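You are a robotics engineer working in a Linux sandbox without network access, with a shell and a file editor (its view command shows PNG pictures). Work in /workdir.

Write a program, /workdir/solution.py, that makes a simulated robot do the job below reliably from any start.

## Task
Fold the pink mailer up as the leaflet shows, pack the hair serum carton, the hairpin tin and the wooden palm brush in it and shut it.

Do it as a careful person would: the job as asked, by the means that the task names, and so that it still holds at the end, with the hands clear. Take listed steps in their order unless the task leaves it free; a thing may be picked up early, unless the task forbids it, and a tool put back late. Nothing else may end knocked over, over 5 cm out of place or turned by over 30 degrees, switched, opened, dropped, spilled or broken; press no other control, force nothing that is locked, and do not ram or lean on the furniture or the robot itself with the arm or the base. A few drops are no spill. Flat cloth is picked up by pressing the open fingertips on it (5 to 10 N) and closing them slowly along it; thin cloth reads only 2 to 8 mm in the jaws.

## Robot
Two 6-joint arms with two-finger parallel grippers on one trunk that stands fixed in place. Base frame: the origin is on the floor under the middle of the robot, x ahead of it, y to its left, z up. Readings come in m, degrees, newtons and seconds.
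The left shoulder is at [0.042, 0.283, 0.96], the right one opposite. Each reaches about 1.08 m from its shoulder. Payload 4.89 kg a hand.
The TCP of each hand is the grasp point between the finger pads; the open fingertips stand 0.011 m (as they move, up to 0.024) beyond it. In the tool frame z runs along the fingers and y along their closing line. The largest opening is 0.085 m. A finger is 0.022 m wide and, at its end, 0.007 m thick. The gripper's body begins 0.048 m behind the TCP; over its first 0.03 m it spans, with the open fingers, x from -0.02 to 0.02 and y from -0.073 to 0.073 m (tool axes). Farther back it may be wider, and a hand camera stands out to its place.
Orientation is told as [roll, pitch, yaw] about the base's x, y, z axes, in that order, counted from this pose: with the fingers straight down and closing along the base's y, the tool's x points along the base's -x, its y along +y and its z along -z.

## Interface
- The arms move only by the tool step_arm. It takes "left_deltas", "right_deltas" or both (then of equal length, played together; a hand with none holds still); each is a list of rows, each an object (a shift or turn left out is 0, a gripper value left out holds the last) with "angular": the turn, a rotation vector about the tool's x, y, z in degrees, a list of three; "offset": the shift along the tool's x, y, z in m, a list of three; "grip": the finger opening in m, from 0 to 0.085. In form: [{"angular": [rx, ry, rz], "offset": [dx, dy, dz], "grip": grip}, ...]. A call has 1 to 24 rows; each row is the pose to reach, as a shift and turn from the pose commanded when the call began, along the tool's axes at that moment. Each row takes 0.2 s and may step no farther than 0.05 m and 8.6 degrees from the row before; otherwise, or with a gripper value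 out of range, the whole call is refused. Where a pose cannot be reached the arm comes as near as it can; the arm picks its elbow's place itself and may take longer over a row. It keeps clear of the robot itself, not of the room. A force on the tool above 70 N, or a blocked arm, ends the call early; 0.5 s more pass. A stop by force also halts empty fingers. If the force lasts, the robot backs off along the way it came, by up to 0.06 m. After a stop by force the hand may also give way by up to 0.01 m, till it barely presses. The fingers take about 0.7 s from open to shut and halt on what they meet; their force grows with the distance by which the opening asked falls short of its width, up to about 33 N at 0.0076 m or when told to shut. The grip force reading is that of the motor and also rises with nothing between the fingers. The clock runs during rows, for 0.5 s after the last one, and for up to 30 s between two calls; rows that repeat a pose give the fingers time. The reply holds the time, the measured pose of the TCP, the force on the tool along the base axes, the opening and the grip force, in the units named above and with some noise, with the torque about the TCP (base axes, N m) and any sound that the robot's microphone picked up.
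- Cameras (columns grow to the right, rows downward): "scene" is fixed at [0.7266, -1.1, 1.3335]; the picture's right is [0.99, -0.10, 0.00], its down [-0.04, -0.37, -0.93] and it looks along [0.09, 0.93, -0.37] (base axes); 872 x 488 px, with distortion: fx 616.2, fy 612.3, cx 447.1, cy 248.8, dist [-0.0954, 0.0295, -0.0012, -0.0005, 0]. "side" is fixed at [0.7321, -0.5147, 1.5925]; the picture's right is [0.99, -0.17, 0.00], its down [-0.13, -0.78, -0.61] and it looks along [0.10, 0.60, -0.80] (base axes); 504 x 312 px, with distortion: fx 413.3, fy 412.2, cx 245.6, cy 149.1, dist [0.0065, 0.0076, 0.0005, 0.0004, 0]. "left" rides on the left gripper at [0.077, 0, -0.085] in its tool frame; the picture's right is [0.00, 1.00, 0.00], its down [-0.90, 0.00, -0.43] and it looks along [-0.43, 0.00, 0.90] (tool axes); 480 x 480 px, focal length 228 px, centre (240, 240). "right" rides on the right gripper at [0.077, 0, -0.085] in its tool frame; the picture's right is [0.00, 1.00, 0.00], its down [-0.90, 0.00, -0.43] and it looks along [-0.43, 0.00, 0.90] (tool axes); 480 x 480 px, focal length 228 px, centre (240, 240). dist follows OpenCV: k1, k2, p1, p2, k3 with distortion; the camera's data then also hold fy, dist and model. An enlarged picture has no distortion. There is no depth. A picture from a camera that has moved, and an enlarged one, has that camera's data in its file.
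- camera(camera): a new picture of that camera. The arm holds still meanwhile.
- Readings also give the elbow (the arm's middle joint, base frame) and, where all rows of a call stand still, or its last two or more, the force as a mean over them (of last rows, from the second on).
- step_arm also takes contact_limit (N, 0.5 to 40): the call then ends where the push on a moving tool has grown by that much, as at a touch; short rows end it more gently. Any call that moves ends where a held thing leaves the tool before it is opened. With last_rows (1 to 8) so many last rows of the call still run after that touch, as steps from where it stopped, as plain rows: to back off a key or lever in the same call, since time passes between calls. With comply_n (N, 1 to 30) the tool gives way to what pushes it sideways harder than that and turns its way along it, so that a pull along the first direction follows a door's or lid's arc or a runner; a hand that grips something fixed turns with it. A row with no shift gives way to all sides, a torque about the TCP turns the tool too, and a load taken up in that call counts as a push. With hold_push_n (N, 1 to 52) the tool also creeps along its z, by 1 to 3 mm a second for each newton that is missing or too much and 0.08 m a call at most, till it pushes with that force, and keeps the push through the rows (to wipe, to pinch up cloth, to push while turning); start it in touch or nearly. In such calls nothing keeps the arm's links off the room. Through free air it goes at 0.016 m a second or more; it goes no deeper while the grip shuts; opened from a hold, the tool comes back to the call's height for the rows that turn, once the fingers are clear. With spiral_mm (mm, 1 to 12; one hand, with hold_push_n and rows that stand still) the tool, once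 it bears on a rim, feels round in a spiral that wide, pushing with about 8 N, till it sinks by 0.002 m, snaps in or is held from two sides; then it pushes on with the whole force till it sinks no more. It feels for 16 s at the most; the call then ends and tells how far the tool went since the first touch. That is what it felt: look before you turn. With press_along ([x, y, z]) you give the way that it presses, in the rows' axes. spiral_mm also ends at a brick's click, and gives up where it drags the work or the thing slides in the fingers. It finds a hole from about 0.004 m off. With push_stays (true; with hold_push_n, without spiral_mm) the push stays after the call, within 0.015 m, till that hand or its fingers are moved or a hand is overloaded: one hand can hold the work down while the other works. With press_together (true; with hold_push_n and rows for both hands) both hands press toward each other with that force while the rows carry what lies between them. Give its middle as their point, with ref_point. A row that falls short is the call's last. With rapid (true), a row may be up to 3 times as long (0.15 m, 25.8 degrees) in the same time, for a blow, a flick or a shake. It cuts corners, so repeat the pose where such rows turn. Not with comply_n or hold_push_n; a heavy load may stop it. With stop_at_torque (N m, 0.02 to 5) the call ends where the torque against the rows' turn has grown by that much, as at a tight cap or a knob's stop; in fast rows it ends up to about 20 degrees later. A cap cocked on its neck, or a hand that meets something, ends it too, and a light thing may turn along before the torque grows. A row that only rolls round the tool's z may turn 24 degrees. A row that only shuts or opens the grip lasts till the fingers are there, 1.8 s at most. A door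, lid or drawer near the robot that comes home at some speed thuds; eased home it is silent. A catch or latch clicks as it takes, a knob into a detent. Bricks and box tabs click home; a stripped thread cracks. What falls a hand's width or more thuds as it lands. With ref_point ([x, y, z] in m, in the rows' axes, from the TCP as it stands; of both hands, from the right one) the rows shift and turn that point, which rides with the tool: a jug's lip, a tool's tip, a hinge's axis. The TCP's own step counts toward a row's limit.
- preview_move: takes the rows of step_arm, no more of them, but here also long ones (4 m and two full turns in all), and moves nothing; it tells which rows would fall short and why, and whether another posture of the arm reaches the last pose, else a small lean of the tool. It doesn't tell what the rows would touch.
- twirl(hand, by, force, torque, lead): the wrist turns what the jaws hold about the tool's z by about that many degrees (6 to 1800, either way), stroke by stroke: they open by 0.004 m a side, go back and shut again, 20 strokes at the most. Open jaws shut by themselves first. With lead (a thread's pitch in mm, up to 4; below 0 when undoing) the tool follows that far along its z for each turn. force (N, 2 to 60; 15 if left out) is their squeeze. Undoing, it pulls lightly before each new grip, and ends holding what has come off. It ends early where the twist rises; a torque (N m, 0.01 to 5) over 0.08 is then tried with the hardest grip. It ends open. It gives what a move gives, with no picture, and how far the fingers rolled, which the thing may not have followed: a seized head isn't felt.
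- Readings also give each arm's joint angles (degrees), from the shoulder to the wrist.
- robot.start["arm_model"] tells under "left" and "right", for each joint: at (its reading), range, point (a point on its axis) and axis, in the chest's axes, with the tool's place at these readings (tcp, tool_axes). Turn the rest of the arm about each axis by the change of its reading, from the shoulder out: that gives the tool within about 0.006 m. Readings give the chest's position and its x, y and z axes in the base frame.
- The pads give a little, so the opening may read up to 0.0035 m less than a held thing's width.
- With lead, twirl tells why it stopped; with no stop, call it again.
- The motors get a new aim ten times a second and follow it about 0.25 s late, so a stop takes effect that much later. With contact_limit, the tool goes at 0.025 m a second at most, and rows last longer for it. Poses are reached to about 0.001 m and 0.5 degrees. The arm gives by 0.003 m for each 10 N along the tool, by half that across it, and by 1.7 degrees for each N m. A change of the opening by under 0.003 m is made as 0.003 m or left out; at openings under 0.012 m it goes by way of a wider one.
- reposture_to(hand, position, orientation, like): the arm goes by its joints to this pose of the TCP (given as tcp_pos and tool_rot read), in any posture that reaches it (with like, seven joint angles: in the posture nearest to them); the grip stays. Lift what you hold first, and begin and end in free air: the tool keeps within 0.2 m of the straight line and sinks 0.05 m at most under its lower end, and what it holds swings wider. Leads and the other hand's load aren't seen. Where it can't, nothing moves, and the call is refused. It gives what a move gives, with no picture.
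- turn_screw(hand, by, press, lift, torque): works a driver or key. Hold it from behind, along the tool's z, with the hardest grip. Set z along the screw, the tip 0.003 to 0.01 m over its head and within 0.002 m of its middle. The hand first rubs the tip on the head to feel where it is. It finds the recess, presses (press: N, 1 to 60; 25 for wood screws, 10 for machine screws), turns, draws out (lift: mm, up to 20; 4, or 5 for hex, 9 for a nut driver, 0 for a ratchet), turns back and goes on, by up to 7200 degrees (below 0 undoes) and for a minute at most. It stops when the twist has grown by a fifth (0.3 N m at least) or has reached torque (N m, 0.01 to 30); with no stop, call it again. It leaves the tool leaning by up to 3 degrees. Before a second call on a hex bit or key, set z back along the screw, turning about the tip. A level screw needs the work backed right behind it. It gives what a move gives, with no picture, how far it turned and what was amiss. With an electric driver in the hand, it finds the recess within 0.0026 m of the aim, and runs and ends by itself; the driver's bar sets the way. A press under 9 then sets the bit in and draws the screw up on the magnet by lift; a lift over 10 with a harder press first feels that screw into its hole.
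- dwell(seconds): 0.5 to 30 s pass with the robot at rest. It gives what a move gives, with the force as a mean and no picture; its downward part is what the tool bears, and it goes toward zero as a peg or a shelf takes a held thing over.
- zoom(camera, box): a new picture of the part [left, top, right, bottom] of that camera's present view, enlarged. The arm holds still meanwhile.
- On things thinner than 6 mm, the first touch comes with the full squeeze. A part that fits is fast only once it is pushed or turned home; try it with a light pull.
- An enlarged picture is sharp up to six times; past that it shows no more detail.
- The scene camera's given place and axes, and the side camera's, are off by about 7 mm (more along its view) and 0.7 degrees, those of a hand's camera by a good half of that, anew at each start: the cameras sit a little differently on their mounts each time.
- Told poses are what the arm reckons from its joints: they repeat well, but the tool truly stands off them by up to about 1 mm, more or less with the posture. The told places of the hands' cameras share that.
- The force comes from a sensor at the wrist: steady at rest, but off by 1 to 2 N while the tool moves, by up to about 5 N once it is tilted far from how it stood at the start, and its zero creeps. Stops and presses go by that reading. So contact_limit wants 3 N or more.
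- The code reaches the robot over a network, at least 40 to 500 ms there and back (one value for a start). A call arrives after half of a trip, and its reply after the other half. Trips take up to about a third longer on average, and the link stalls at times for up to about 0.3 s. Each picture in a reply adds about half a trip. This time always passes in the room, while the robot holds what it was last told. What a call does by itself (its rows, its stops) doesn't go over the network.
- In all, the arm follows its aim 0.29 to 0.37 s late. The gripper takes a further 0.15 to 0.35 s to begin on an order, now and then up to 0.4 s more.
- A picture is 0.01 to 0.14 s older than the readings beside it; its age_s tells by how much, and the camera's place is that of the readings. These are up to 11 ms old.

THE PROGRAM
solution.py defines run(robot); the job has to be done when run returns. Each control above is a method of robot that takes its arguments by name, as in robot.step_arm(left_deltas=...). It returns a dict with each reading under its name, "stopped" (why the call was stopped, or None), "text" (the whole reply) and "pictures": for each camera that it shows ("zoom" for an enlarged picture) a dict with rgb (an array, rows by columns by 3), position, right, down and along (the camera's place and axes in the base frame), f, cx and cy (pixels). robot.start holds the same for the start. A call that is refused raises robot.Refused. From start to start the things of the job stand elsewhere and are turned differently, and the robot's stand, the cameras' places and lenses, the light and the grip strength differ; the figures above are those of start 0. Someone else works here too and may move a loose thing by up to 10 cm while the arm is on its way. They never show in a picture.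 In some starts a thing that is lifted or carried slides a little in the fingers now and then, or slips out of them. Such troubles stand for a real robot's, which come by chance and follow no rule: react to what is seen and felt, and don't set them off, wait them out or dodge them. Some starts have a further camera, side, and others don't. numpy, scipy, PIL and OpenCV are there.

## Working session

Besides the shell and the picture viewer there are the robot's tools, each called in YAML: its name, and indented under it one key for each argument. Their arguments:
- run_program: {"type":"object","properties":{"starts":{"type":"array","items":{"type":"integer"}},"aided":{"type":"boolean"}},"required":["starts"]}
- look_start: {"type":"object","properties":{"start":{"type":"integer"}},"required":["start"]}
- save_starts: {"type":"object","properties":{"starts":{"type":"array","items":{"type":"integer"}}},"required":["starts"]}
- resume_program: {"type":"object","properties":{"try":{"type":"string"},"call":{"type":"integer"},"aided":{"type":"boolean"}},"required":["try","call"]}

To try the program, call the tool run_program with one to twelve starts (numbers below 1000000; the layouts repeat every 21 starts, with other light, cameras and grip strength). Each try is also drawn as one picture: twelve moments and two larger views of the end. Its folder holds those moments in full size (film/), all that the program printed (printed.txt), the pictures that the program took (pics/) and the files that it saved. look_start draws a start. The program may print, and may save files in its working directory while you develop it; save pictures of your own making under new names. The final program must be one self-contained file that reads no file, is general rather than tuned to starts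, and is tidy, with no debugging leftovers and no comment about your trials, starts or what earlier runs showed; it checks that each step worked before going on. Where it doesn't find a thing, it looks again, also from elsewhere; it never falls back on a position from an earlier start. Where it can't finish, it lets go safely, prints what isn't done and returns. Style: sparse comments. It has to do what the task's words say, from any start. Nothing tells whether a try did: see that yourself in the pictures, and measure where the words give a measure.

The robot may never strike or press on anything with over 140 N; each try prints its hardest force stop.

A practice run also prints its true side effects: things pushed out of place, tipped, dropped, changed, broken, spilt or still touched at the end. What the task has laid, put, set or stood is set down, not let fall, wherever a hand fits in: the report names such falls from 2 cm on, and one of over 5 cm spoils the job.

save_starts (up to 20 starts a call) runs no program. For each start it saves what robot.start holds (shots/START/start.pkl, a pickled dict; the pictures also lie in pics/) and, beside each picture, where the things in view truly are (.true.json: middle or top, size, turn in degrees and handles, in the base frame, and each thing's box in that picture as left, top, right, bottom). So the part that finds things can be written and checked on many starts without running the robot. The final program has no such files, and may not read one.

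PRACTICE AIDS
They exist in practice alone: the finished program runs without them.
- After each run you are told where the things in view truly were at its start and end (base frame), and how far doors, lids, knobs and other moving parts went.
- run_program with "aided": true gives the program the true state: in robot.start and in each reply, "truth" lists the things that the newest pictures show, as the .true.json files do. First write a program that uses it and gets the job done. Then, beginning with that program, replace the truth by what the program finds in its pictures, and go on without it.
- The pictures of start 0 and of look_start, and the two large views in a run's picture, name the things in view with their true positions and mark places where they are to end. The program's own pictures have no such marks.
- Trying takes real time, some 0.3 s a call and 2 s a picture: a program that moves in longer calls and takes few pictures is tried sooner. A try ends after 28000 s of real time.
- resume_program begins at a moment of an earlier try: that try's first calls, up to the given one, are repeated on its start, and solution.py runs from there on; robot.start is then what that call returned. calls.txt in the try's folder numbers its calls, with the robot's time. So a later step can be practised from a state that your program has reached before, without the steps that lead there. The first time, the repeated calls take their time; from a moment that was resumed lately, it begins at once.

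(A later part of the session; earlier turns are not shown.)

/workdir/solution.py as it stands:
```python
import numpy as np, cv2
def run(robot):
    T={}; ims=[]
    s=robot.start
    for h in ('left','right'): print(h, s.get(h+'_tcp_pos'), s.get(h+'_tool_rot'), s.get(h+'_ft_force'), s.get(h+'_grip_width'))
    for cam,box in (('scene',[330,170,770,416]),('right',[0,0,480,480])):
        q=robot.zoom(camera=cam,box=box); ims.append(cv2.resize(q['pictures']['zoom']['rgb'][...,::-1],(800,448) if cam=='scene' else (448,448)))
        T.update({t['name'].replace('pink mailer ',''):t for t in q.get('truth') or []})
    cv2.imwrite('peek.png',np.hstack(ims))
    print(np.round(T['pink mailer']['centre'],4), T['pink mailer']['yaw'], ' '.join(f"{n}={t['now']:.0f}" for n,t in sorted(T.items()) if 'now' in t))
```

resume_program:
  try: "065_start213"
  call: 167
  aided: true

```text
start 213: the program ran to its end; ended at 353 s after 2 calls; force stops 0; side effects: gift box left front ear is still touched; gift box left back ear is still touched; gift box right inner is still touched; picture: runs/067_start213/film.png
truly, at the start (base frame, m): pink mailer middle [0.777, 0.217, 0.741], turned -96.0 degrees; hair serum carton middle [0.814, -0.171, 0.757], turned -100.0 degrees; pink mailer inside top [0.781, 0.216, 0.743], turned -96.0 degrees; hairpin tin middle [0.73, -0.163, 0.756], turned -93.0 degrees; wooden palm brush middle [0.899, -0.179, 0.757], turned -90.0 degrees; pink mailer left front ear middle [0.705, 0.342, 0.741], turned to -0.0 degrees (shut 90.0, open 0.0); pink mailer front wall middle [0.692, 0.225, 0.741], turned to 0.0 degrees (shut 90.0, open 0.0); pink mailer left outer wall middle [0.79, 0.349, 0.741], turned to -0.0 degrees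 (shut 90.0, open 0.0); pink mailer left wall top middle [0.794, 0.387, 0.741], turned to -0.0 degrees (shut 90.0, open 0.0); pink mailer left inner wall middle [0.797, 0.424, 0.741], turned to -0.0 degrees (shut 90.0, open 0.0); pink mailer right front ear middle [0.681, 0.108, 0.741], turned to -0.0 degrees (shut 90.0, open 0.0); pink mailer left back ear middle [0.873, 0.326, 0.741], turned to 0.0 degrees (shut 90.0, open 0.0); goods board middle [0.814, -0.171, 0.744], turned -96.0 degrees; pink mailer back wall middle [0.863, 0.208, 0.741], turned to -0.0 degrees (shut 90.0, open 0.0); pink mailer right outer wall middle [0.764, 0.084, 0.741], turned to -0.0 degrees (shut 90.0, open 0.0); pink mailer right inner wall middle [0.757, 0.01, 0.741], turned to -0.0 degrees (shut 90.0, open 0.0)
truly, at the end (base frame, m): pink mailer middle [0.707, 0.214, 0.741], turned -91.0 degrees; hair serum carton middle [0.814, -0.171, 0.757], turned -100.0 degrees; pink mailer inside top [0.711, 0.214, 0.743], turned -91.0 degrees; hairpin tin middle [0.73, -0.163, 0.756], turned -93.0 degrees; wooden palm brush middle [0.899, -0.179, 0.757], turned -90.0 degrees; pink mailer left front ear middle [0.681, 0.309, 0.773], turned to 90.8 degrees (shut 90.0, open 0.0); pink mailer left back ear middle [0.736, 0.308, 0.773], turned to 90.8 degrees (shut 90.0, open 0.0); pink mailer left outer wall middle [0.709, 0.347, 0.742], turned to 0.2 degrees (shut 90.0, open 0.0); pink mailer right inner wall middle [0.705, 0.017, 0.767], turned to 39.0 degrees (shut 90.0, open 0.0); pink mailer left wall top middle [0.709, 0.385, 0.742], turned to -0.0 degrees (shut 90.0, open 0.0); pink mailer right wall top middle [0.705, 0.043, 0.742], turned to 8.5 degrees (shut 90.0, open 0.0); pink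 mailer front wall middle [0.657, 0.215, 0.776], turned to 92.7 degrees (shut 90.0, open 0.0); pink mailer back wall middle [0.757, 0.214, 0.776], turned to 92.7 degrees (shut 90.0, open 0.0); pink mailer left lid wing middle [0.784, 0.326, 0.851], turned to 0.1 degrees (shut 90.0, open 0.0); pink mailer left inner wall middle [0.71, 0.422, 0.742], turned to -0.0 degrees (shut 90.0, open 0.0); pink mailer right outer wall middle [0.706, 0.081, 0.741], turned to -0.1 degrees (shut 90.0, open 0.0)
truly, parts that move: pink mailer left front ear turns from 90 (shut) to 0 (open) degrees: -0 at the start, -51.7 to 158 on the way, 90.8 at the end; pink mailer front wall turns from 90 (shut) to 0 (open) degrees: 0 at the start, 0 to 153.1 on the way, 92.7 at the end; pink mailer left outer wall turns from 90 (shut) to 0 (open) degrees: -0 at the start, -0.1 to 0.6 on the way, 0.2 at the end; pink mailer left wall top turns from 90 (shut) to 0 (open) degrees: -0 at the start, -0 to -0 on the way, -0 at the end; pink mailer left inner wall turns from 90 (shut) to 0 (open) degrees: -0 at the start, -0 to -0 on the way, -0 at the end; pink mailer right front ear turns from 90 (shut) to 0 (open) degrees: -0 at the start, -51.7 to 155.5 on the way, 68.4 at the end; pink mailer left back ear turns from 90 (shut) to 0 (open) degrees: 0 at the start, -55.2 to 149.9 on the way, 90.8 at the end; pink mailer back wall turns from 90 (shut) to 0 (open) degrees: -0 at the start, -0 to 154.1 on the way, 92.7 at the end
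left [0.7019, 0.3082, 0.779] [0.0, -32.8, -0.1] [-1.5, 6.2, 20.4] 0.0032
right [0.6832, -0.0165, 0.8151] [0.1, 0.9, 89.9] [-1.9, -9.6, 7.8] 0.0
[0.707 0.214 0.741] -91.0 back wall=93 front wall=93 left back ear=91 left front ear=91 left inner wall=-0 left lid wing=0 left outer wall=0 left wall top=-0 right inner wall=39 right outer wall=-0 right wall top=9
```

resume_program:
  try: "065_start213"
  call: 169
  aided: true

```text
start 213: the program ran to its end; ended at 358 s after 2 calls; force stops 0; side effects: gift box left front ear is still touched; gift box left back ear is still touched; gift box right inner is still touched; gift box front is still touched; picture: runs/068_start213/film.png
truly, at the start (base frame, m): pink mailer middle [0.777, 0.217, 0.741], turned -96.0 degrees; hair serum carton middle [0.814, -0.171, 0.757], turned -100.0 degrees; pink mailer inside top [0.781, 0.216, 0.743], turned -96.0 degrees; hairpin tin middle [0.73, -0.163, 0.756], turned -93.0 degrees; wooden palm brush middle [0.899, -0.179, 0.757], turned -90.0 degrees; pink mailer left front ear middle [0.705, 0.342, 0.741], turned to -0.0 degrees (shut 90.0, open 0.0); pink mailer front wall middle [0.692, 0.225, 0.741], turned to 0.0 degrees (shut 90.0, open 0.0); pink mailer left outer wall middle [0.79, 0.349, 0.741], turned to -0.0 degrees (shut 90.0, open 0.0); pink mailer left wall top middle [0.794, 0.387, 0.741], turned to -0.0 degrees (shut 90.0, open 0.0); pink mailer left inner wall middle [0.797, 0.424, 0.741], turned to -0.0 degrees (shut 90.0, open 0.0); pink mailer right front ear middle [0.681, 0.108, 0.741], turned to -0.0 degrees (shut 90.0, open 0.0); pink mailer left back ear middle [0.873, 0.326, 0.741], turned to 0.0 degrees (shut 90.0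, open 0.0); goods board middle [0.814, -0.171, 0.744], turned -96.0 degrees; pink mailer back wall middle [0.863, 0.208, 0.741], turned to -0.0 degrees (shut 90.0, open 0.0); pink mailer right outer wall middle [0.764, 0.084, 0.741], turned to -0.0 degrees (shut 90.0, open 0.0); pink mailer right inner wall middle [0.757, 0.01, 0.741], turned to -0.0 degrees (shut 90.0, open 0.0)
truly, at the end (base frame, m): pink mailer middle [0.707, 0.214, 0.741], turned -91.0 degrees; hair serum carton middle [0.814, -0.171, 0.757], turned -100.0 degrees; hairpin tin middle [0.73, -0.163, 0.756], turned -93.0 degrees; wooden palm brush middle [0.899, -0.179, 0.757], turned -90.0 degrees; pink mailer left front ear middle [0.681, 0.309, 0.773], turned to 91.0 degrees (shut 90.0, open 0.0); pink mailer left back ear middle [0.736, 0.308, 0.773], turned to 90.9 degrees (shut 90.0, open 0.0); pink mailer right inner wall middle [0.705, 0.025, 0.773], turned to 49.3 degrees (shut 90.0, open 0.0); pink mailer left outer wall middle [0.709, 0.347, 0.742], turned to 0.2 degrees (shut 90.0, open 0.0); pink mailer right wall top middle [0.706, 0.043, 0.743], turned to 13.3 degrees (shut 90.0, open 0.0); pink mailer left wall top middle [0.709, 0.385, 0.742], turned to -0.0 degrees (shut 90.0, open 0.0); pink mailer front wall middle [0.658, 0.215, 0.776], turned to 92.7 degrees (shut 90.0, open 0.0); pink mailer back wall middle [0.757, 0.213, 0.776], turned to 92.7 degrees (shut 90.0, open 0.0); pink mailer right outer wall middle [0.706, 0.081, 0.742], turned to 0.3 degrees (shut 90.0, open 0.0); pink mailer left lid wing middle [0.784, 0.326, 0.851], turned to 0.1 degrees (shut 90.0, open 0.0); pink mailer right front ear middle [0.678, 0.111, 0.773], turned to 68.4 degrees (shut 90.0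, open 0.0); pink mailer left inner wall middle [0.71, 0.422, 0.742], turned to -0.0 degrees (shut 90.0, open 0.0)
truly, parts that move: pink mailer left front ear turns from 90 (shut) to 0 (open) degrees: -0 at the start, -0 to 91 on the way, 91 at the end; pink mailer front wall turns from 90 (shut) to 0 (open) degrees: 0 at the start, 0 to 92.7 on the way, 92.7 at the end; pink mailer left outer wall turns from 90 (shut) to 0 (open) degrees: -0 at the start, -0 to 0.2 on the way, 0.2 at the end; pink mailer left wall top turns from 90 (shut) to 0 (open) degrees: -0 at the start, -0 to -0 on the way, -0 at the end; pink mailer left inner wall turns from 90 (shut) to 0 (open) degrees: -0 at the start, -0 to -0 on the way, -0 at the end; pink mailer right front ear turns from 90 (shut) to 0 (open) degrees: -0 at the start, -0 to 68.4 on the way, 68.4 at the end; pink mailer left back ear turns from 90 (shut) to 0 (open) degrees: 0 at the start, 0 to 90.9 on the way, 90.9 at the end; pink mailer back wall turns from 90 (shut) to 0 (open) degrees: -0 at the start, -0 to 92.7 on the way, 92.7 at the end
left [0.7021, 0.308, 0.7788] [-0.1, -32.8, -0.1] [-1.5, 5.0, 20.9] 0.0032
right [0.6831, -0.0027, 0.8102] [0.1, 0.5, 89.9] [0.3, -1.6, 0.8] 0.0
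[0.707 0.214 0.741] -91.0 back wall=93 front wall=93 left back ear=91 left front ear=91 left inner wall=-0 left lid wing=0 left outer wall=0 left wall top=-0 right front ear=68 right inner wall=49 right outer wall=0 right wall top=13
```

resume_program:
  try: "065_start213"
  call: 108
  aided: true

```text
start 213: the program ran to its end; ended at 235 s after 2 calls; force stops 0; side effects: gift box front is still touched; picture: runs/069_start213/film.png
truly, at the start (base frame, m): pink mailer middle [0.777, 0.217, 0.741], turned -96.0 degrees; hair serum carton middle [0.814, -0.171, 0.757], turned -100.0 degrees; pink mailer inside top [0.781, 0.216, 0.743], turned -96.0 degrees; hairpin tin middle [0.73, -0.163, 0.756], turned -93.0 degrees; wooden palm brush middle [0.899, -0.179, 0.757], turned -90.0 degrees; pink mailer left front ear middle [0.705, 0.342, 0.741], turned to -0.0 degrees (shut 90.0, open 0.0); pink mailer front wall middle [0.692, 0.225, 0.741], turned to 0.0 degrees (shut 90.0, open 0.0); pink mailer left outer wall middle [0.79, 0.349, 0.741], turned to -0.0 degrees (shut 90.0, open 0.0); pink mailer left wall top middle [0.794, 0.387, 0.741], turned to -0.0 degrees (shut 90.0, open 0.0); pink mailer left inner wall middle [0.797, 0.424, 0.741], turned to -0.0 degrees (shut 90.0, open 0.0); pink mailer right front ear middle [0.681, 0.108, 0.741], turned to -0.0 degrees (shut 90.0, open 0.0); pink mailer left back ear middle [0.873, 0.326, 0.741], turned to 0.0 degrees (shut 90.0, open 0.0); goods board middle [0.814, -0.171, 0.744], turned -96.0 degrees; pink mailer back wall middle [0.863, 0.208, 0.741], turned to -0.0 degrees (shut 90.0, open 0.0); pink mailer right outer wall middle [0.764, 0.084, 0.741], turned to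 -0.0 degrees (shut 90.0, open 0.0); pink mailer right inner wall middle [0.757, 0.01, 0.741], turned to -0.0 degrees (shut 90.0, open 0.0)
truly, at the end (base frame, m): pink mailer middle [0.701, 0.211, 0.742], turned -90.0 degrees; hair serum carton middle [0.814, -0.171, 0.757], turned -100.0 degrees; pink mailer inside top [0.705, 0.211, 0.743], turned -90.0 degrees; hairpin tin middle [0.73, -0.163, 0.756], turned -93.0 degrees; wooden palm brush middle [0.899, -0.179, 0.757], turned -90.0 degrees; pink mailer right inner wall middle [0.7, 0.003, 0.742], turned to -0.0 degrees (shut 90.0, open 0.0); pink mailer left front ear middle [0.639, 0.327, 0.775], turned to -27.1 degrees (shut 90.0, open 0.0); pink mailer front wall middle [0.649, 0.211, 0.776], turned to 90.0 degrees (shut 90.0, open 0.0); pink mailer right wall top middle [0.7, 0.04, 0.742], turned to 0.0 degrees (shut 90.0, open 0.0); pink mailer right outer wall middle [0.7, 0.078, 0.742], turned to 0.3 degrees (shut 90.0, open 0.0); pink mailer left outer wall middle [0.701, 0.344, 0.742], turned to 0.1 degrees (shut 90.0, open 0.0); pink mailer right front ear middle [0.672, 0.115, 0.775], turned to 86.1 degrees (shut 90.0, open 0.0); pink mailer back wall middle [0.759, 0.211, 0.775], turned to 78.6 degrees (shut 90.0, open 0.0); pink mailer right back ear middle [0.768, 0.096, 0.772], turned to -26.7 degrees (shut 90.0, open 0.0); pink mailer left back ear middle [0.77, 0.326, 0.772], turned to -29.8 degrees (shut 90.0, open 0.0); pink mailer left wall top middle [0.701, 0.382, 0.742], turned to -0.0 degrees (shut 90.0, open 0.0)
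truly, parts that move: pink mailer left front ear turns from 90 (shut) to 0 (open) degrees: -0 at the start, -51.7 to -0 on the way, -27.1 at the end; pink mailer front wall turns from 90 (shut) to 0 (open) degrees: 0 at the start, 0 to 153.1 on the way, 90 at the end; pink mailer left outer wall turns from 90 (shut) to 0 (open) degrees: -0 at the start, -0.1 to 0.6 on the way, 0.1 at the end; pink mailer left wall top turns from 90 (shut) to 0 (open) degrees: -0 at the start, -0 to -0 on the way, -0 at the end; pink mailer left inner wall turns from 90 (shut) to 0 (open) degrees: -0 at the start, -0 to -0 on the way, -0 at the end; pink mailer right front ear turns from 90 (shut) to 0 (open) degrees: -0 at the start, -51.7 to 155.5 on the way, 86.1 at the end; pink mailer left back ear turns from 90 (shut) to 0 (open) degrees: 0 at the start, -55.2 to 0.1 on the way, -29.8 at the end; pink mailer back wall turns from 90 (shut) to 0 (open) degrees: -0 at the start, -0 to 154.1 on the way, 78.6 at the end
left [0.6489, 0.2702, 0.8013] [0.1, 24.9, 89.9] [0.0, 0.1, 0.8] 0.0029
right [0.6864, 0.0011, 0.8014] [7.2, 54.9, -80.9] [-2.3, -0.3, 2.3] 0.0
[0.701 0.211 0.742] -90.0 back wall=79 front wall=90 left back ear=-30 left front ear=-27 left outer wall=0 left wall top=-0 right back ear=-27 right front ear=86 right inner wall=-0 right outer wall=0 right wall top=0
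```

```bash
cd /workdir && python3 - <<'EOF'
import cv2,numpy as np,glob
a=cv2.imread(sorted(glob.glob('runs/069_*/peek.png'))[0]); b=cv2.imread('runs/068_start213/peek.png')
cv2.imwrite('/tmp/m.png',np.vstack([a,b]))
EOF
```

```text
(no output)
```

View /tmp/m.png

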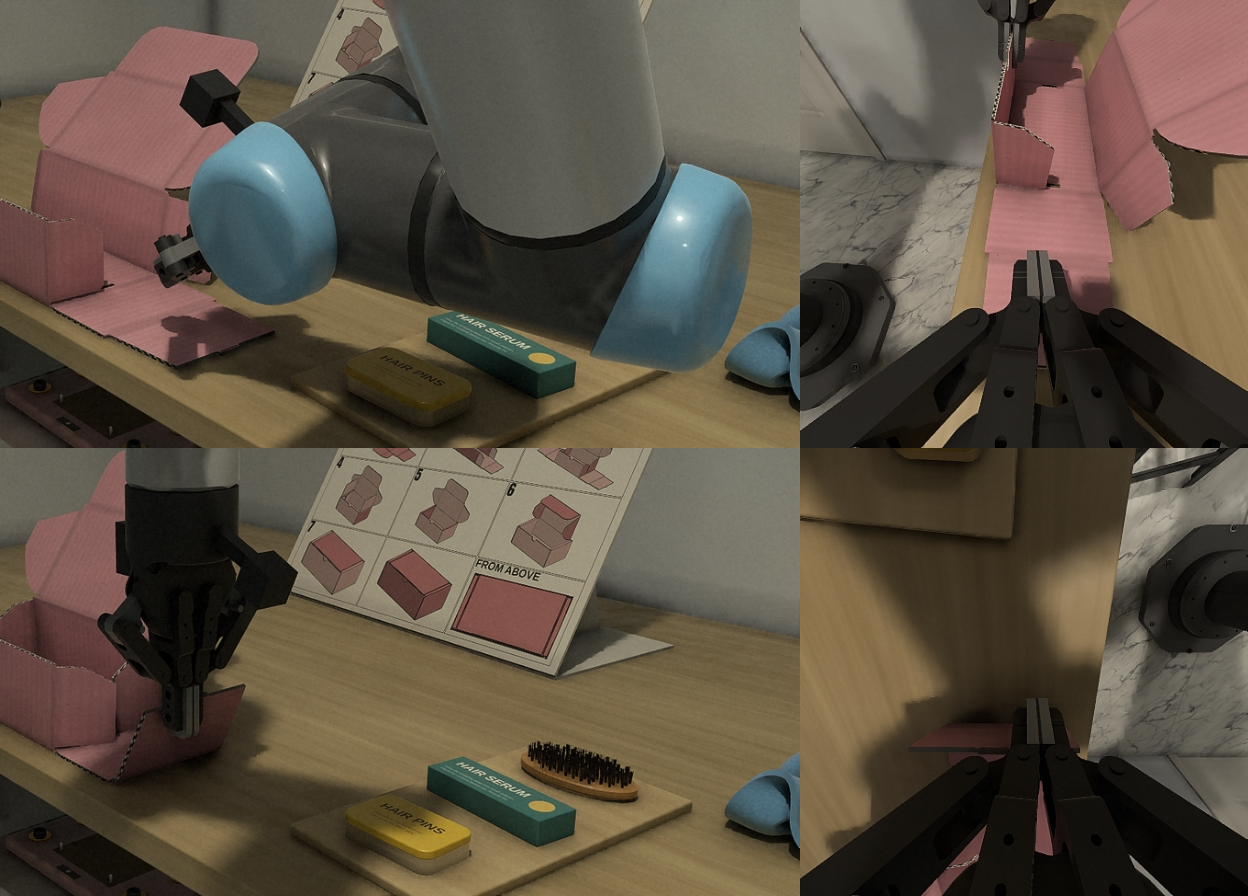

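```bash
cd /workdir && cp final_065.py solution.py && wc -l solution.py src/*.py && cat src/d_job.py
```

```text
  1261 solution.py
    50 src/a_head.py
   320 src/b_vision.py
   132 src/c_arms.py
   759 src/d_job.py
  2522 total


# ---- The job.

PARKED = {'left': (np.array([0.5, 0.42, 1.02]), DOWN, None), 'right': (np.array([0.5, -0.3, 1.02]), DOWN, None)}
# (lean, heading, roll) of a hand that looks
LOOKOUTS = {'left': [(28, -105, 90), (25, -30, 30), (8, -60, 60)],
            'right': [(35, 100, -80), (38, 45, -45), (48, 70, -60)]}
ROLLED = {'left': [(25, -80, 0), (20, -25, 25), (10, -40, 110)],
          'right': [(35, 85, 0), (35, 45, -45), (35, 50, -115)]}
GRAZING = [(35, 100, -80), (68, 95, -90), (62, 55, -70)]
WIDE, CLOSE = [70, 10, 410, 350], [110, 125, 370, 385]
RAKED, ACROSS = rot(Y, -32) @ DOWN, rot(Z, 90) @ DOWN
LID_HINGE, LID = np.array([0.0515, 0, 0.071]), 0.0995
BOARD = TABLE + 0.008
# (room between the open fingers and the good, share of its length by which they are off its middle)
GRIPS = [(0.026, 0), (0.012, 0), (0.014, 0.2), (0.014, -0.2), (0.014, 0.4), (0.014, -0.4)]


def heading(angle):
    """The lid's direction, or the tuck's, at this many degrees from upright toward the front wall."""
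    return np.array([-sind(angle), 0, cosd(angle)])


def sideways(s, angle, tilt):
    """Fingers pointing in from side s, closing across a flap that stands at angle."""
    z = -s * Y * cosd(tilt) - heading(angle) * sind(tilt)
    x = heading(angle) * cosd(tilt) - s * Y * sind(tilt)
    return np.column_stack([x, np.cross(z, x), z])


def leaning(angle, lean=58):
    """Fingers pointing in and down from the right, their tips in line along heading(angle)."""
    z = Y * sind(lean) - Z * cosd(lean)
    return tool(z, heading(angle) - Y * (heading(angle) @ z) / z[1])


class Job:
    def __init__(self, robot):
        self.robot, self.arms = robot, Arms(robot)
        self.move = self.arms.move
        self.errors = {hand: np.zeros(6) for hand in SIDE}
        self.tints = {hand: np.zeros(2) for hand in SIDE}
        self.box, self.seen, self.loose = None, FLAT, set()
        self.holds = {hand: None for hand in SIDE}
        self.latched, self.packed, self.taken = set(), [], None
        self.tries = 0

    @property
    def frame(self):
        return Frame(self.box['x'], self.box['y'], self.box['yaw'])

    # Looking.

    def picture(self, hand, window=WIDE):
        self.arms.settle(hand)
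        picture = self.robot.zoom(camera=hand, box=window)['pictures']['zoom']
        return View(picture, hand, self.errors[hand], self.tints[hand])

    def view(self, hand, target, lookout, distance, window=WIDE):
        self.move(hand, looking(target, *lookout, distance), hold=1)
        return self.picture(hand, window)

    def park(self, hand):
        p, R, _ = self.arms.aim[hand]
        if np.linalg.norm(p - PARKED[hand][0]) > 0.01:
            self.move(hand, within(hand, (p + max(0.95 - p[2], 0) * Z, R, None)), PARKED[hand])

    def survey(self):
        """Finds the flat blank, and uses it to learn how each hand's camera sits and tints."""
        middle = np.array([0.81, 0.18, TABLE]) + [(0, 0, 0), (0, 0.1, 0), (0, -0.1, 0)][self.tries % 3]
        self.park('right')
        views = [self.view('left', middle, lookout, 0.4) for lookout in ROLLED['left'][:2]]
        box = search(views, {**FLAT, 'x': middle[0] - 0.05, 'y': middle[1], 'yaw': 0.0}, (), range(-180, 180, 20))
        if overlap(views, 'mailer', mailer_shape(box)) < 20000:
            raise Setback('the mailer is not in view')
        F = Frame(box['x'], box['y'], wrap(box['yaw']))
        views.append(self.view('left', F.point([0.04, 0, 0]), ROLLED['left'][2], 0.34))
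        # The close pictures hold few edges, so they count twice.
        views += 2 * [self.view('left', F.point([0.05, 0.14, 0]), (15, 0, -50), 0.19)]
        self.park('left')
        views += [self.view('right', F.point([0.04, 0, 0]), lookout, 0.4) for lookout in ROLLED['right']]
        views += 2 * [self.view('right', F.point([0, -0.14, 0]), (15, 50, 20), 0.19)]
        self.box = self.calibrate(views, {**box, 'yaw': F.yaw})

    def calibrate(self, views, box):
        tints = {}
        for hand in SIDE:
            own = [view for view in views if view.camera == hand]
            card = [(view.cover(mailer_shape(box)) > 0) & (view.light > 70) for view in own]
            colours = np.concatenate([np.column_stack([v.red[k], v.blue[k]]) for v, k in zip(own, card)])
            tints[hand] = np.median(colours, axis=0) - (0.31, 0.02)
            for view in own:
                view.balance(tints[hand])
        errors = dict(self.errors)
        box = fit(views, box, {'x': 0.02, 'y': 0.02, 'yaw': 5}, errors)
        if min(agreement([view], box)[0] for view in views) < 0.5:
            raise Setback('the pictures of the blank do not agree')
        self.errors, self.tints = errors, tints
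        return box

    def expect(self, creases, loose=True):
        self.box.update(creases)
        self.loose = self.loose | set(creases) if loose else self.loose - set(creases)

    def look(self, hand, lookouts=None):
        """Measures where the mailer lies and how its loose creases stand."""
        if not self.holds[OTHER[hand]]:
            self.park(OTHER[hand])
        corners = np.concatenate(mailer_shape(self.box))
        middle = (corners.min(0) + corners.max(0)) / 2
        middle = (middle + self.frame.point([0, 0, 0.04])) / 2
        distance = 0.3 if len(self.latched) == 2 else 0.36
        loose = sorted(self.loose)
        views = [self.view(hand, middle, lookout, distance) for lookout in lookouts or LOOKOUTS[hand][:2]]
        box = refind(views, self.box, loose)
        if agreement(views, box)[0] < 0.84:
            lagging = [{**box, **{k: self.box[k] + lag * (self.seen[k] - self.box[k]) for k in loose}}
                       for lag in (0.4, 0.8, 1)]
            box = max(box, *(refind(views, guess, loose) for guess in lagging), key=lambda b: agreement(views, b)[0])
        if agreement(views, box)[0] < 0.6:
            views += [self.view(hand, middle, LOOKOUTS[hand][i], distance + 0.06) for i in (2, 0)]
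            box = max(refind(views, box, loose), search(views, self.box, loose, range(-45, 46, 15)),
                      key=lambda b: agreement(views, b)[0])
            if agreement(views, box)[0] < 0.5:
                raise Setback('the mailer does not look as it should')
        self.box, self.seen = box, dict(box)

    def confirm(self, hand):
        """A last glance, from where the hand stands, that the mailer has not been moved."""
        if agreement([self.picture(hand)], self.box, 0.006)[1] > 0.25:
            raise Setback('the mailer has been moved')

    def check(self, crease, low, high):
        if not low <= self.box[crease] <= high:
            raise Setback(f'the {crease} fold stands at {self.box[crease]:.0f} degrees')

    # Holding and carrying the mailer.

    def grasp(self, hand, what, over, shut):
        self.move(hand, shifted(over, 0.075 * Z), hold=1)
        self.confirm(hand)
        self.holds[hand] = what
        if self.move(hand, over, step=0.005, contact_limit=12):
            raise Setback(f'the {hand} hand landed on the mailer')
        self.move(hand, shut, hold=4)
        if not 0.001 < self.arms.width(hand) < 0.014:
            raise Setback(f'the {hand} hand missed the {what}')

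    def hold_front(self, hand, lean=25):
        if self.holds[hand] != 'front wall':
            s, F = SIDE[hand], self.frame
            R = rot(X, -lean * s) @ rot(Z, 90 * s) @ DOWN
            over = F.tips([-0.0515 - 0.055 * cosd(self.box['front']), 0.05 * s, 0.04], R)
            self.grasp(hand, 'front wall', opened(over, 0.05), F.tips([-0.0515, 0.05 * s, 0.04], R))
            self.expect({'front': 90})

    def hold_side(self, hand, height=0.04):
        if self.holds[hand] != 'side':
            s, F = SIDE[hand], self.frame
            shut = F.tips([0.012, 0.095 * s, height], RAKED)
            self.move(hand, F.tips([-0.04, 0.17 * s, 0.17], RAKED, 0.05))
            self.grasp(hand, 'side', opened(shut, 0.05), shut)

    def let_go(self, hand):
        if self.holds[hand] in GOODS:
            self.put_back()
        elif self.holds[hand]:
            R = self.arms.aim[hand][1]
            away = -R[:, 2] if self.holds[hand] == 'flap' else Z
            self.move(hand, (self.arms.pose(hand)[0], R, None))
            self.move(hand, opened(self.arms.aim[hand], 0.045), hold=3)
            self.move(hand, shifted(self.arms.aim[hand], 0.1 * away), step=0.02)
            self.holds[hand] = None

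    def is_at(self, x, y, yaw, room=0.008):
        return np.hypot(self.box['x'] - x, self.box['y'] - y) < room and abs(wrap(self.box['yaw'] - yaw)) < 4

    def carry(self, hand, *stations):
        """Slides the held mailer through the stations (x, y, yaw)."""
        F = self.frame
        p, R = F.axes.T @ (self.arms.pose(hand)[0] - F.origin), F.axes.T @ self.arms.aim[hand][1]
        poses = [(G.point(p), G.axes @ R, None) for G in (Frame(*station) for station in stations)]
        try:
            self.move(hand, *(shifted(pose, 0.001 * Z) for pose in poses), poses[-1],
                      step=0.015, turn=5, hold=1, laden=True)
        finally:
            at, turned, _ = self.arms.pose(hand)
            M = turned @ R.T
            yaw = np.degrees(np.arctan2(M[1, 0], M[0, 0]))
            x, y, _ = at - rot(Z, yaw) @ p
            self.box.update(x=x, y=y, yaw=yaw)

    def swing(self, goal, lean):
        """Turns the blank by its front wall, well away from the goods."""
        self.hold_front('left', lean)
        turns = np.linspace(self.box['yaw'], goal[2], 4)
        self.carry('left', *((x, 0.28, yaw) for x, yaw in zip((0.7, 0.7, 0.69), turns[:3])), goal)

    def bring(self, hand, goal, look=True):
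        """Leaves the tray at goal, held by its side in this hand alone."""
        if not self.holds[hand] and not self.holds[OTHER[hand]]:
            self.park(OTHER[hand])
        self.hold_side(hand)
        self.let_go(OTHER[hand])
        if not self.is_at(*goal):
            self.park(OTHER[hand])
            self.carry(hand, goal)
        if look:
            self.look(OTHER[hand])
        if not self.is_at(*goal, 0.015):
            raise Setback('the mailer slipped')

    # Folding the tray.

    def lift_edge(self, hand, F, edge, out, R, level, force, radius, until):
        """Starts a flap up by friction on its cut edge, then takes it again with the fingertips well below that."""
        def at(angle, gap, height):
            return F.pushing(edge + out * (gap - radius * (1 - cosd(angle))) + height * Z, -out, R)

        way, clear = -F.axes @ out, at(0, 0.007, 0.012)
        for more in (0, 3, 6):
            self.move(hand, clear, step=0.01, hold=1)
            free = self.arms.force(hand)
            self.move(hand, at(0, 0.007, level), at(0, 0.003, level), step=0.01, hold=2)
            if more or (free - self.arms.force(hand)) @ way > 4:
                # The table's edge may lie just before the card's; the fingertips step over it.
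                for gap, up in ((0.008, 0), (0.008, 0.0025), (0.0015, 0.0025), (0.0015, 0)):
                    self.move(hand, at(0, gap, level + up), hold=1)
            rest = self.arms.force(hand)
            if not self.arms.press(hand, way, rest, 3, 0.011):
                break
            self.arms.press(hand, way, rest, force + more, 0.014)
            gap = (at(0, 0, level)[0] - self.arms.aim[hand][0]) @ way
            self.move(hand, *(at(t, gap * np.interp(t, [20, 55], [1, 0]), level + 0.92 * radius * sind(t))
                              for t in range(4, 49, 4)), hold=3)
            risen = (rest - self.arms.force(hand)) @ way > 2
            self.move(hand, at(0, 0.007, 0.046), step=0.01)
            if risen:
                break
        self.move(hand, clear, *(at(t, 0, max(radius * sind(t) - 0.014, 0.003)) for t in range(10, until + 1, 5)),
                  step=0.01)

    def feel(self, hand, pose):
        """How far the surface under the fingertips lies above where pose expects it."""
        self.move(hand, shifted(pose, 0.008 * Z), hold=1)
        self.arms.settle(hand)
        self.move(hand, shifted(pose, -0.0025 * Z), step=0.004, hold=2)
        height = self.arms.pose(hand)[0][2] - pose[0][2]
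        if height > 0.0025:
            raise Setback('something is under the fingers')
        return height

    def fold_front(self):
        if 82 < self.box['front'] < 105:
            return
        F, flat = self.frame, self.box['front'] < 2
        upright = rot(Y, 0.5) @ DOWN

        def holder(s, z):
            return F.pushing(np.array([0.028, 0.02 * s, z]), -Z, rot(X, 45 * s) @ rot(Y, 12) @ DOWN)

        def wall(angle):
            along, normal = np.array([-cosd(angle), 0, sind(angle)]), np.array([sind(angle), 0, cosd(angle)])
            roll, pitch = np.interp(angle, [90, 155], [0, 25]), np.interp(angle, [90, 110], [-2, -15])
            R = rot(X, -s * roll) @ rot(Y, pitch) @ DOWN
            return F.pushing([-0.0515, 0.04 * s, 0.0015] + 0.05 * along - 0.0015 * normal, normal, R)

        hand = min(SIDE, key=lambda h: max(stretch(h, F.tips([-0.08, 0.04 * SIDE[h], 0], upright)),
                                           stretch(OTHER[h], holder(SIDE[h], 0))))
        s, other = SIDE[hand], OTHER[hand]
        self.park(hand)
        self.move(other, holder(s, 0.16), holder(s, 0.03), hold=1)
        self.move(hand, F.tips([-0.15, 0.1 * s, 0.14], upright), F.tips([-0.135, 0.04 * s, 0.05], upright), hold=1)
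        self.confirm(other)
        self.move(other, holder(s, 0.008))
        self.move(other, holder(s, -0.018), step=0.003, hold=2)
        self.confirm(hand)
        self.expect({'front': 90, 'left front ear': -28, 'right front ear': -28})
        level = 0.0
        if flat:
            top = F.tips([-0.095, 0.04 * s, CARD], upright)
            level = self.feel(hand, top) - 0.0002
            self.move(hand, shifted(top, 0.009 * Z))
        self.lift_edge(hand, F, np.array([-0.12, 0.04 * s, 0]), -X, upright, level, 17, 0.069, 80)
        self.move(hand, *map(wall, range(90, 161, 5)), step=0.01, hold=2)
        self.arms.dwell(8 + 6 * self.tries)
        self.move(hand, *map(wall, range(160, 79, -10)), shifted(wall(75), F.axes @ [-0.03, 0.03 * s, 0.08]))
        self.park(hand)
        self.move(other, holder(s, 0.12), step=0.02)
        self.look('left')
        self.check('front', 78, 108)

    def fold_back(self):
        """The blank is turned so that the back wall's end overhangs the table, where a finger gets under it."""
        if 78 < self.box['back'] < 105:
            return
        goal = (0.675, 0.28, -90)
        if not self.is_at(*goal):
            self.swing(goal, 0)
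            self.let_go('left')
            self.look('left')
            if not self.is_at(*goal):
                raise Setback('the mailer slipped')
        F = self.frame

        def holder(z, lean):
            return F.tips([-0.03, 0, z], rot(Y, -lean) @ DOWN, 0.05, (0.011, 0, 0))
< truncated lines 316-468 >
..., share = spot_good(self.picture('right', CLOSE), name, foot)
            if share < 0.3:
                raise Setback(f'the {name} has been moved')
            off = np.hypot(seen['x'] - item['x'], seen['y'] - item['y'])
            return seen, off < slack and abs(wrap(seen['yaw'] - item['yaw'], 180)) < 14

        for room, share in GRIPS:
            shift = share * good.length
            for _ in range(4):
                self.move('right', within('right', over(BOARD + 0.07, room, 0)), hold=1)
                item, same = sight(BOARD)
                if same:
                    break
            self.move('right', over(BOARD + 0.027, room, shift), hold=2)
            self.move('right', over(TABLE - 0.003, room, shift), step=0.003, contact_limit=4)
            foot = self.arms.pose('right')[0][2] - reach(good.width + room)
            if foot < BOARD + 0.004:
                break
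            self.move('right', shifted(self.arms.aim['right'], 0.015 * Z))
        else:
            raise Setback(f'there is no room for the fingers beside the {name}')
        self.taken = over(foot + good.hold, 0, shift)
        self.move('right', opened(self.taken, good.width + room), step=0.004, hold=1)
        if not sight(foot, 0.009 + abs(shift))[1]:
            raise Setback(f'the {name} has been moved')
        self.move('right', opened(self.taken, good.width - 0.006), hold=4)
        self.holds['right'] = name
        self.move('right', shifted(self.arms.aim['right'], 0.028 * Z), step=0.007, hold=1, laden=True)
        if abs(self.arms.width('right') - good.width + 0.001) > 0.0035:
            raise Setback(f'the {name} is not in the fingers')
        return shift

    def put_back(self):
        """Whatever is still between the fingers is set down where it was taken."""
        width, (p, R, _), home = GOODS[self.holds['right']].width, self.arms.aim['right'], opened(self.taken, None)
        if self.arms.width('right') > width - 0.0045:
            if np.linalg.norm((p - home[0])[:2]) > 0.01:
                way = (p + (home[0][2] + 0.09 - p[2]) * Z, R, None), shifted(home, 0.09 * Z)
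                self.move('right', *(within('right', pose) for pose in way), laden=True)
            self.move('right', shifted(home, 0.025 * Z), step=0.012, hold=1, laden=True)
            self.move('right', home, step=0.003, contact_limit=3, laden=True)
            self.move('right', opened(self.arms.aim['right'], self.arms.width('right') + 0.016), hold=4)
        self.holds['right'] = None

    def look_inside(self, name, level):
        """Where the good lies in the tray, as (u, v); None if it isn't there."""
        F = self.frame
        self.move('right', F.tips([0, 0, 0.11], ACROSS, 0.085), hold=2)
        item, share = spot_good(self.picture('right'), name, TABLE + level)
        u, v, _ = F.axes.T @ ([item['x'], item['y'], TABLE] - F.origin)
        if share > 0.2 and abs(u) < 0.045 and abs(v) < 0.1:
            return u, v

    def centre(self, name, level, u, v):
        """Takes a good that fell in or lies toward a side wall, and sets it down at the middle."""
        F, good, v = self.frame, GOODS[name], np.clip(v, -0.065, 0.065)
        resting = max(level + good.hold, 0.024)

        def at(u, v, z, opening=None):
            return opened(F.tips([u, v, z], ACROSS, good.width + 0.006), opening)

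        self.move('right', at(u, v, 0.11, good.width + 0.012), hold=3)
        self.move('right', at(u, v, resting if abs(v) < 0.036 else 0.024), step=0.004, contact_limit=5)
        self.move('right', opened(self.arms.aim['right'], good.width - 0.006), hold=4)
        self.move('right', at(u, v, resting + 0.016), at(0, 0, resting + 0.016), step=0.005, hold=1)
        self.move('right', at(0, 0, resting - 0.003), step=0.002, contact_limit=3)
        self.move('right', opened(self.arms.aim['right'], good.width + 0.006), hold=4)
        self.move('right', at(0, 0, 0.11), step=0.015)

    def lay_in(self, name, level):
        good, shift, F = GOODS[name], self.pick(name), self.frame

        def held(v, z):
            return opened(F.tips([0, v + shift, z + good.hold], ACROSS, good.width), None)

        # Drawn out of the row lengthwise, it passes over none of the other goods.
        lifted = self.arms.aim['right']
        way = -lifted[1][:, 0]
        clear = within('right', shifted(lifted, way * np.clip((shift - 0.075 - lifted[0][1]) * way[1], 0, 0.11)))
        self.move('right', clear, held(-0.19, 0.036), held(-0.17, 0.088), held(0, 0.088), step=0.02, hold=1, laden=True)
        self.confirm('right')
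        lowest = max(level - 0.003, 0.022 - good.hold)
        self.move('right', held(0, lowest + 0.018), step=0.005, contact_limit=5, laden=True)
        self.move('right', held(0, lowest), step=0.002, contact_limit=3, laden=True)
        if self.arms.pose('right')[0][2] > held(0, lowest + 0.02)[0][2]:
            raise Setback(f'the {name} met something on its way in')
        self.move('right', opened(self.arms.aim['right'], good.width + 0.005), hold=4)
        self.holds['right'] = None
        self.move('right', held(0, 0.11), step=0.015)

    def pack(self, name):
        """The open hand fits in at the middle only, so the goods are stacked there."""
        goal, level = (0.71, 0.12, 8), CARD + sum(GOODS[other].height for other in self.packed)
        if not self.is_at(*goal, 0.03):
            self.bring('left', goal)
        if self.holds['left'] or self.holds['right']:
            self.let_go('left')
            self.let_go('right')
            self.look('right')
        lies = fell_in = self.tries and self.look_inside(name, level)
        if not fell_in:
            self.lay_in(name, level)
            lies = self.look_inside(name, level)
        for _ in range(2):
            if lies and abs(lies[0]) < 0.014 and (fell_in or abs(lies[1]) > 0.02):
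                self.centre(name, level, *lies)
                lies, fell_in = self.look_inside(name, level), False
        if not lies:
            raise Setback(f'the {name} is not seen in the mailer')
        self.packed.append(name)
        self.move('right', self.frame.tips([0, -0.1, 0.17], ACROSS, 0.085))

    # Shutting.

    def fold_tuck(self):
        if self.box['tuck'] > 35:
            return
        self.bring('left', (0.69, 0.11, -8))
        F, lid, now = self.frame, self.box['lid'], self.box['tuck']

        def at(tuck, v=0.06, opening=0.0):
            q = LID_HINGE + LID * heading(lid) + 0.034 * heading(lid + tuck) - v * Y
            return opened(F.tips(q, sideways(-1, lid + tuck, 35)), opening)

        self.move('right', F.tips([0.02, -0.19, 0.18], rot(X, 45) @ rot(Z, -90) @ DOWN, 0.05),
                  at(now, 0.12, 0.05), at(now, 0.06, 0.05))
        self.holds['right'] = 'flap'
        self.move('right', at(now), hold=5)
        self.expect({'tuck': 52})
        self.move('right', *map(at, np.linspace(now, 100, 21)[1:]), hold=3)
        self.move('right', *map(at, np.linspace(100, 52, 11)[1:]), hold=3)
        self.move('right', at(52, 0.06, 0.04), hold=3)
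        self.move('right', at(52, 0.19, 0.04))
        self.holds['right'] = None
        self.look('right')
        self.check('tuck', 35, 85)

    def fold_wing(self, hand):
        s, name = SIDE[hand], hand + ' wing'
        if self.box[name] > 91:
            return
        goal = (0.69, 0.11, -8) if hand == 'right' else (0.7, 0.12, 8)
        if not (self.holds[OTHER[hand]] and self.is_at(*goal, 0.015)):
            self.bring(OTHER[hand], goal)
        F, lid = self.frame, self.box['lid']

        def at(out, ahead, opening=0.07):
            along = np.interp(out, [0, 0.046], [0.06, 0.05])
            q = LID_HINGE + along * heading(lid) + (ahead - opening / 2) * heading(lid + 90) + s * (0.087 + out) * Y
            return F.tips(q, sideways(s, lid, 28), opening, (0.011, 0, 0))

        aside = F.tips([0.02, 0.22 * s, 0.19], rot(X, -45 * s) @ rot(Z, 90 * s) @ DOWN, 0.07)
        self.move(hand, aside, at(0.1, -0.035), at(0.046, -0.035))
        self.expect({name: 95})
        sweep = (0.046, 0.0), (0.041, 0.018), (0.033, 0.03), (0.018, 0.042), (0, 0.045), (-0.018, 0.044), (-0.032, 0.04)
        self.move(hand, *(at(*spot) for spot in sweep), step=0.006, hold=1)
        self.holds[hand] = 'flap'
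        self.move(hand, *(at(-0.032, w - 0.0015, w) for w in (0.04, 0.025, 0.014 - 0.002 * self.tries)), hold=4)
        self.arms.dwell(8 + 5 * self.tries)
        self.move(hand, at(-0.032, 0.043), hold=3)
        self.move(hand, at(0.08, 0.043), step=0.015)
        self.holds[hand] = None
        self.move(hand, aside)
        self.look(hand)
        self.check(name, 90.5, 115)

    def pin(self):
        """A left fingertip bears on the left wall's top, just clear of the wing's way. Gives the unloaded force."""
        def holder(v, z):
            return self.frame.tips([0.01, v, z], rot(X, -65) @ DOWN, 0.025, (0, -0.0125, 0))

        self.move('left', holder(0.2, 0.16), holder(0.12, 0.1), hold=1)
        self.confirm('left')
        rest = self.arms.force('left')
        for v in (0.093, 0.09):
            self.move('left', holder(0.11, 0.087), holder(v, 0.085))
            self.move('left', holder(v, 0.062), step=0.003, hold=2)
            if (self.arms.force('left') - rest)[2] > 12:
                return rest
        raise Setback('the left finger missed the wall')

    def unpin(self):
        up = shifted(self.arms.aim['left'], 0.023 * Z)
        self.move('left', up, shifted(up, self.frame.axes @ [0, 0.085, 0.055]), step=0.01)

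    def reopen(self):
        """A fingertip under the tuck swings the lid back till it rests wide open."""
        F, lid, tuck = self.frame, self.box['lid'], self.box['tuck']

        def under(angle, gap=0.0, v=0.06):
            inward = heading(angle + tuck + 90)
            q = LID_HINGE + LID * heading(angle) + 0.04 * heading(angle + tuck) + gap * inward - v * Y
            return F.pushing(q, -inward, leaning(np.clip(angle + tuck, 25, 90)))

        self.pin()
        self.move('right', F.tips([0.0, -0.2, 0.19], leaning(60, 45)), under(lid, 0.02, 0.14), under(lid, 0.02))
        self.expect({'lid': -37})
        self.move('right', *map(under, np.linspace(lid, -83, 24)), hold=8)
        self.move('right', *map(under, range(-80, -29, 10)), under(-30, 0.015), under(-30, 0.015, 0.16))
        self.unpin()
        self.look('right')
        self.check('lid', -55, -25)

    def shut(self):
        """One finger pushes the lid, the other bends the tuck in till it has passed the front wall."""
        if self.box['lid'] > -25 and (self.box['lid'] < 60 or self.box['tuck'] < 66):
            self.reopen()
        if self.box['lid'] < 60:
            self.fold_wing('left')
            self.fold_tuck()
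            self.fold_wing('right')
            self.bring('left', (0.73, 0.1, 0), look=False)
            self.let_go('left')
        F, lid = self.frame, self.box['lid']

        def push(angle):
            q = LID_HINGE + 0.065 * heading(angle) - 0.0015 * heading(angle + 90) - 0.06 * Y
            return F.pushing(q, heading(angle + 90), leaning(25))

        def wedge(angle, tuck, roll=None, gap=None):
            fold = LID_HINGE + LID * heading(angle)
            on_lid = fold - 0.035 * heading(angle) - 0.0015 * heading(angle + 90)
            on_tuck = fold + 0.035 * heading(angle + tuck) - 0.0015 * heading(angle + tuck + 90)
            roll = angle + tuck / 2 if roll is None else roll
            R = leaning(roll)
            opening = (np.linalg.norm(on_tuck - on_lid) if gap is None else gap) / abs(R[:, 1] @ heading(roll))
            corner = 0.011 * np.sign(R[:, 0] @ heading(roll + 90)), -opening / 2, 0
            return F.tips(on_lid - 0.06 * Y, R, opening, corner)

        rest, level = self.pin(), wedge(90, 90, 90, 0.07)
        self.move('right', F.tips([0.04, -0.2, 0.19], leaning(60, 45)))
        if lid < 60:
            self.move('right', shifted(push(lid - 25), F.axes @ [0, -0.1, 0.03]), push(lid - 25))
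            self.expect({'lid': 10})
            self.move('right', *map(push, np.arange(lid - 20, 30, 6)),
                      *(wedge(30, 52, 25, gap) for gap in (0, 0.015, 0.03, 0.045, 0.063)), hold=2)
            if (self.arms.force('left') - rest)[2] < 8:
                raise Setback('the left finger slid off the wall')
            self.move('right', *(wedge(30 + k, 52 + k * 65 / 15) for k in range(16)), hold=3)
            self.move('right', *(wedge(a, 117) for a in range(47, 64, 2)), hold=1)
            levelling = (115, 0.045), (108, 0.05), (100, 0.06), (90, 0.07)
            self.move('right', *(wedge(63, 117, roll, gap) for roll, gap in levelling), hold=2)
        else:
            self.move('right', shifted(level, 0.06 * Z))
        self.expect({'lid': 90, 'tuck': 90})
        self.move('right', *(wedge(a, 90, 90, 0.07) for a in range(66, 94, 3)), hold=2)
        self.arms.dwell(25)
        self.move('right', shifted(level, 0.02 * Z), shifted(level, [0, -0.08, 0.08]), step=0.01)
        self.unpin()
        self.look('right', GRAZING)
        for crease, low in (('lid', 84), ('tuck', 66), ('left wing', 70), ('right wing', 70)):
            self.check(crease, low, 120)

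    # Going through the steps.

    def withdraw(self):
        for clear in (self.let_go, self.park):
            clear('right')
            clear('left')

    def attempt(self, step, *args):
        for tries in range(5):
            self.tries = tries
            try:
                if tries:
                    self.withdraw()
                    if self.box:
                        self.look('left')
                        self.park('left')
                return step(*args)
            except (Setback, self.robot.Refused) as setback:
                trouble = setback
                print('Setback:', trouble)
        raise GiveUp(trouble)

    def steps(self):
        return [('finding the mailer', self.survey),
                ('the front wall', self.fold_front), ('the back wall', self.fold_back),
                ('the right ears', self.fold_ears, 'right'), ('the left ears', self.fold_ears, 'left'),
                ('the right side', self.fold_side, 'right'), ('the left side', self.fold_side, 'left'),
                *((f'packing the {name}', self.pack, name) for name in GOODS),
                ('the left wing', self.fold_wing, 'left'), ('the tuck', self.fold_tuck),
                ('the right wing', self.fold_wing, 'right'), ('shutting the lid', self.shut)]


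def run(robot):
    job = Job(robot)
    steps = job.steps()
    try:
        while steps:
            job.attempt(*steps[0][1:])
            steps.pop(0)
        print('The mailer is folded, packed and shut.')
    except Exception as trouble:
        print(f'Gave up ({trouble}). Not done:', ', '.join(step[0] for step in steps))
    try:
        job.withdraw()
    except Exception as trouble:
        print('The hands may not be clear:', trouble)
```

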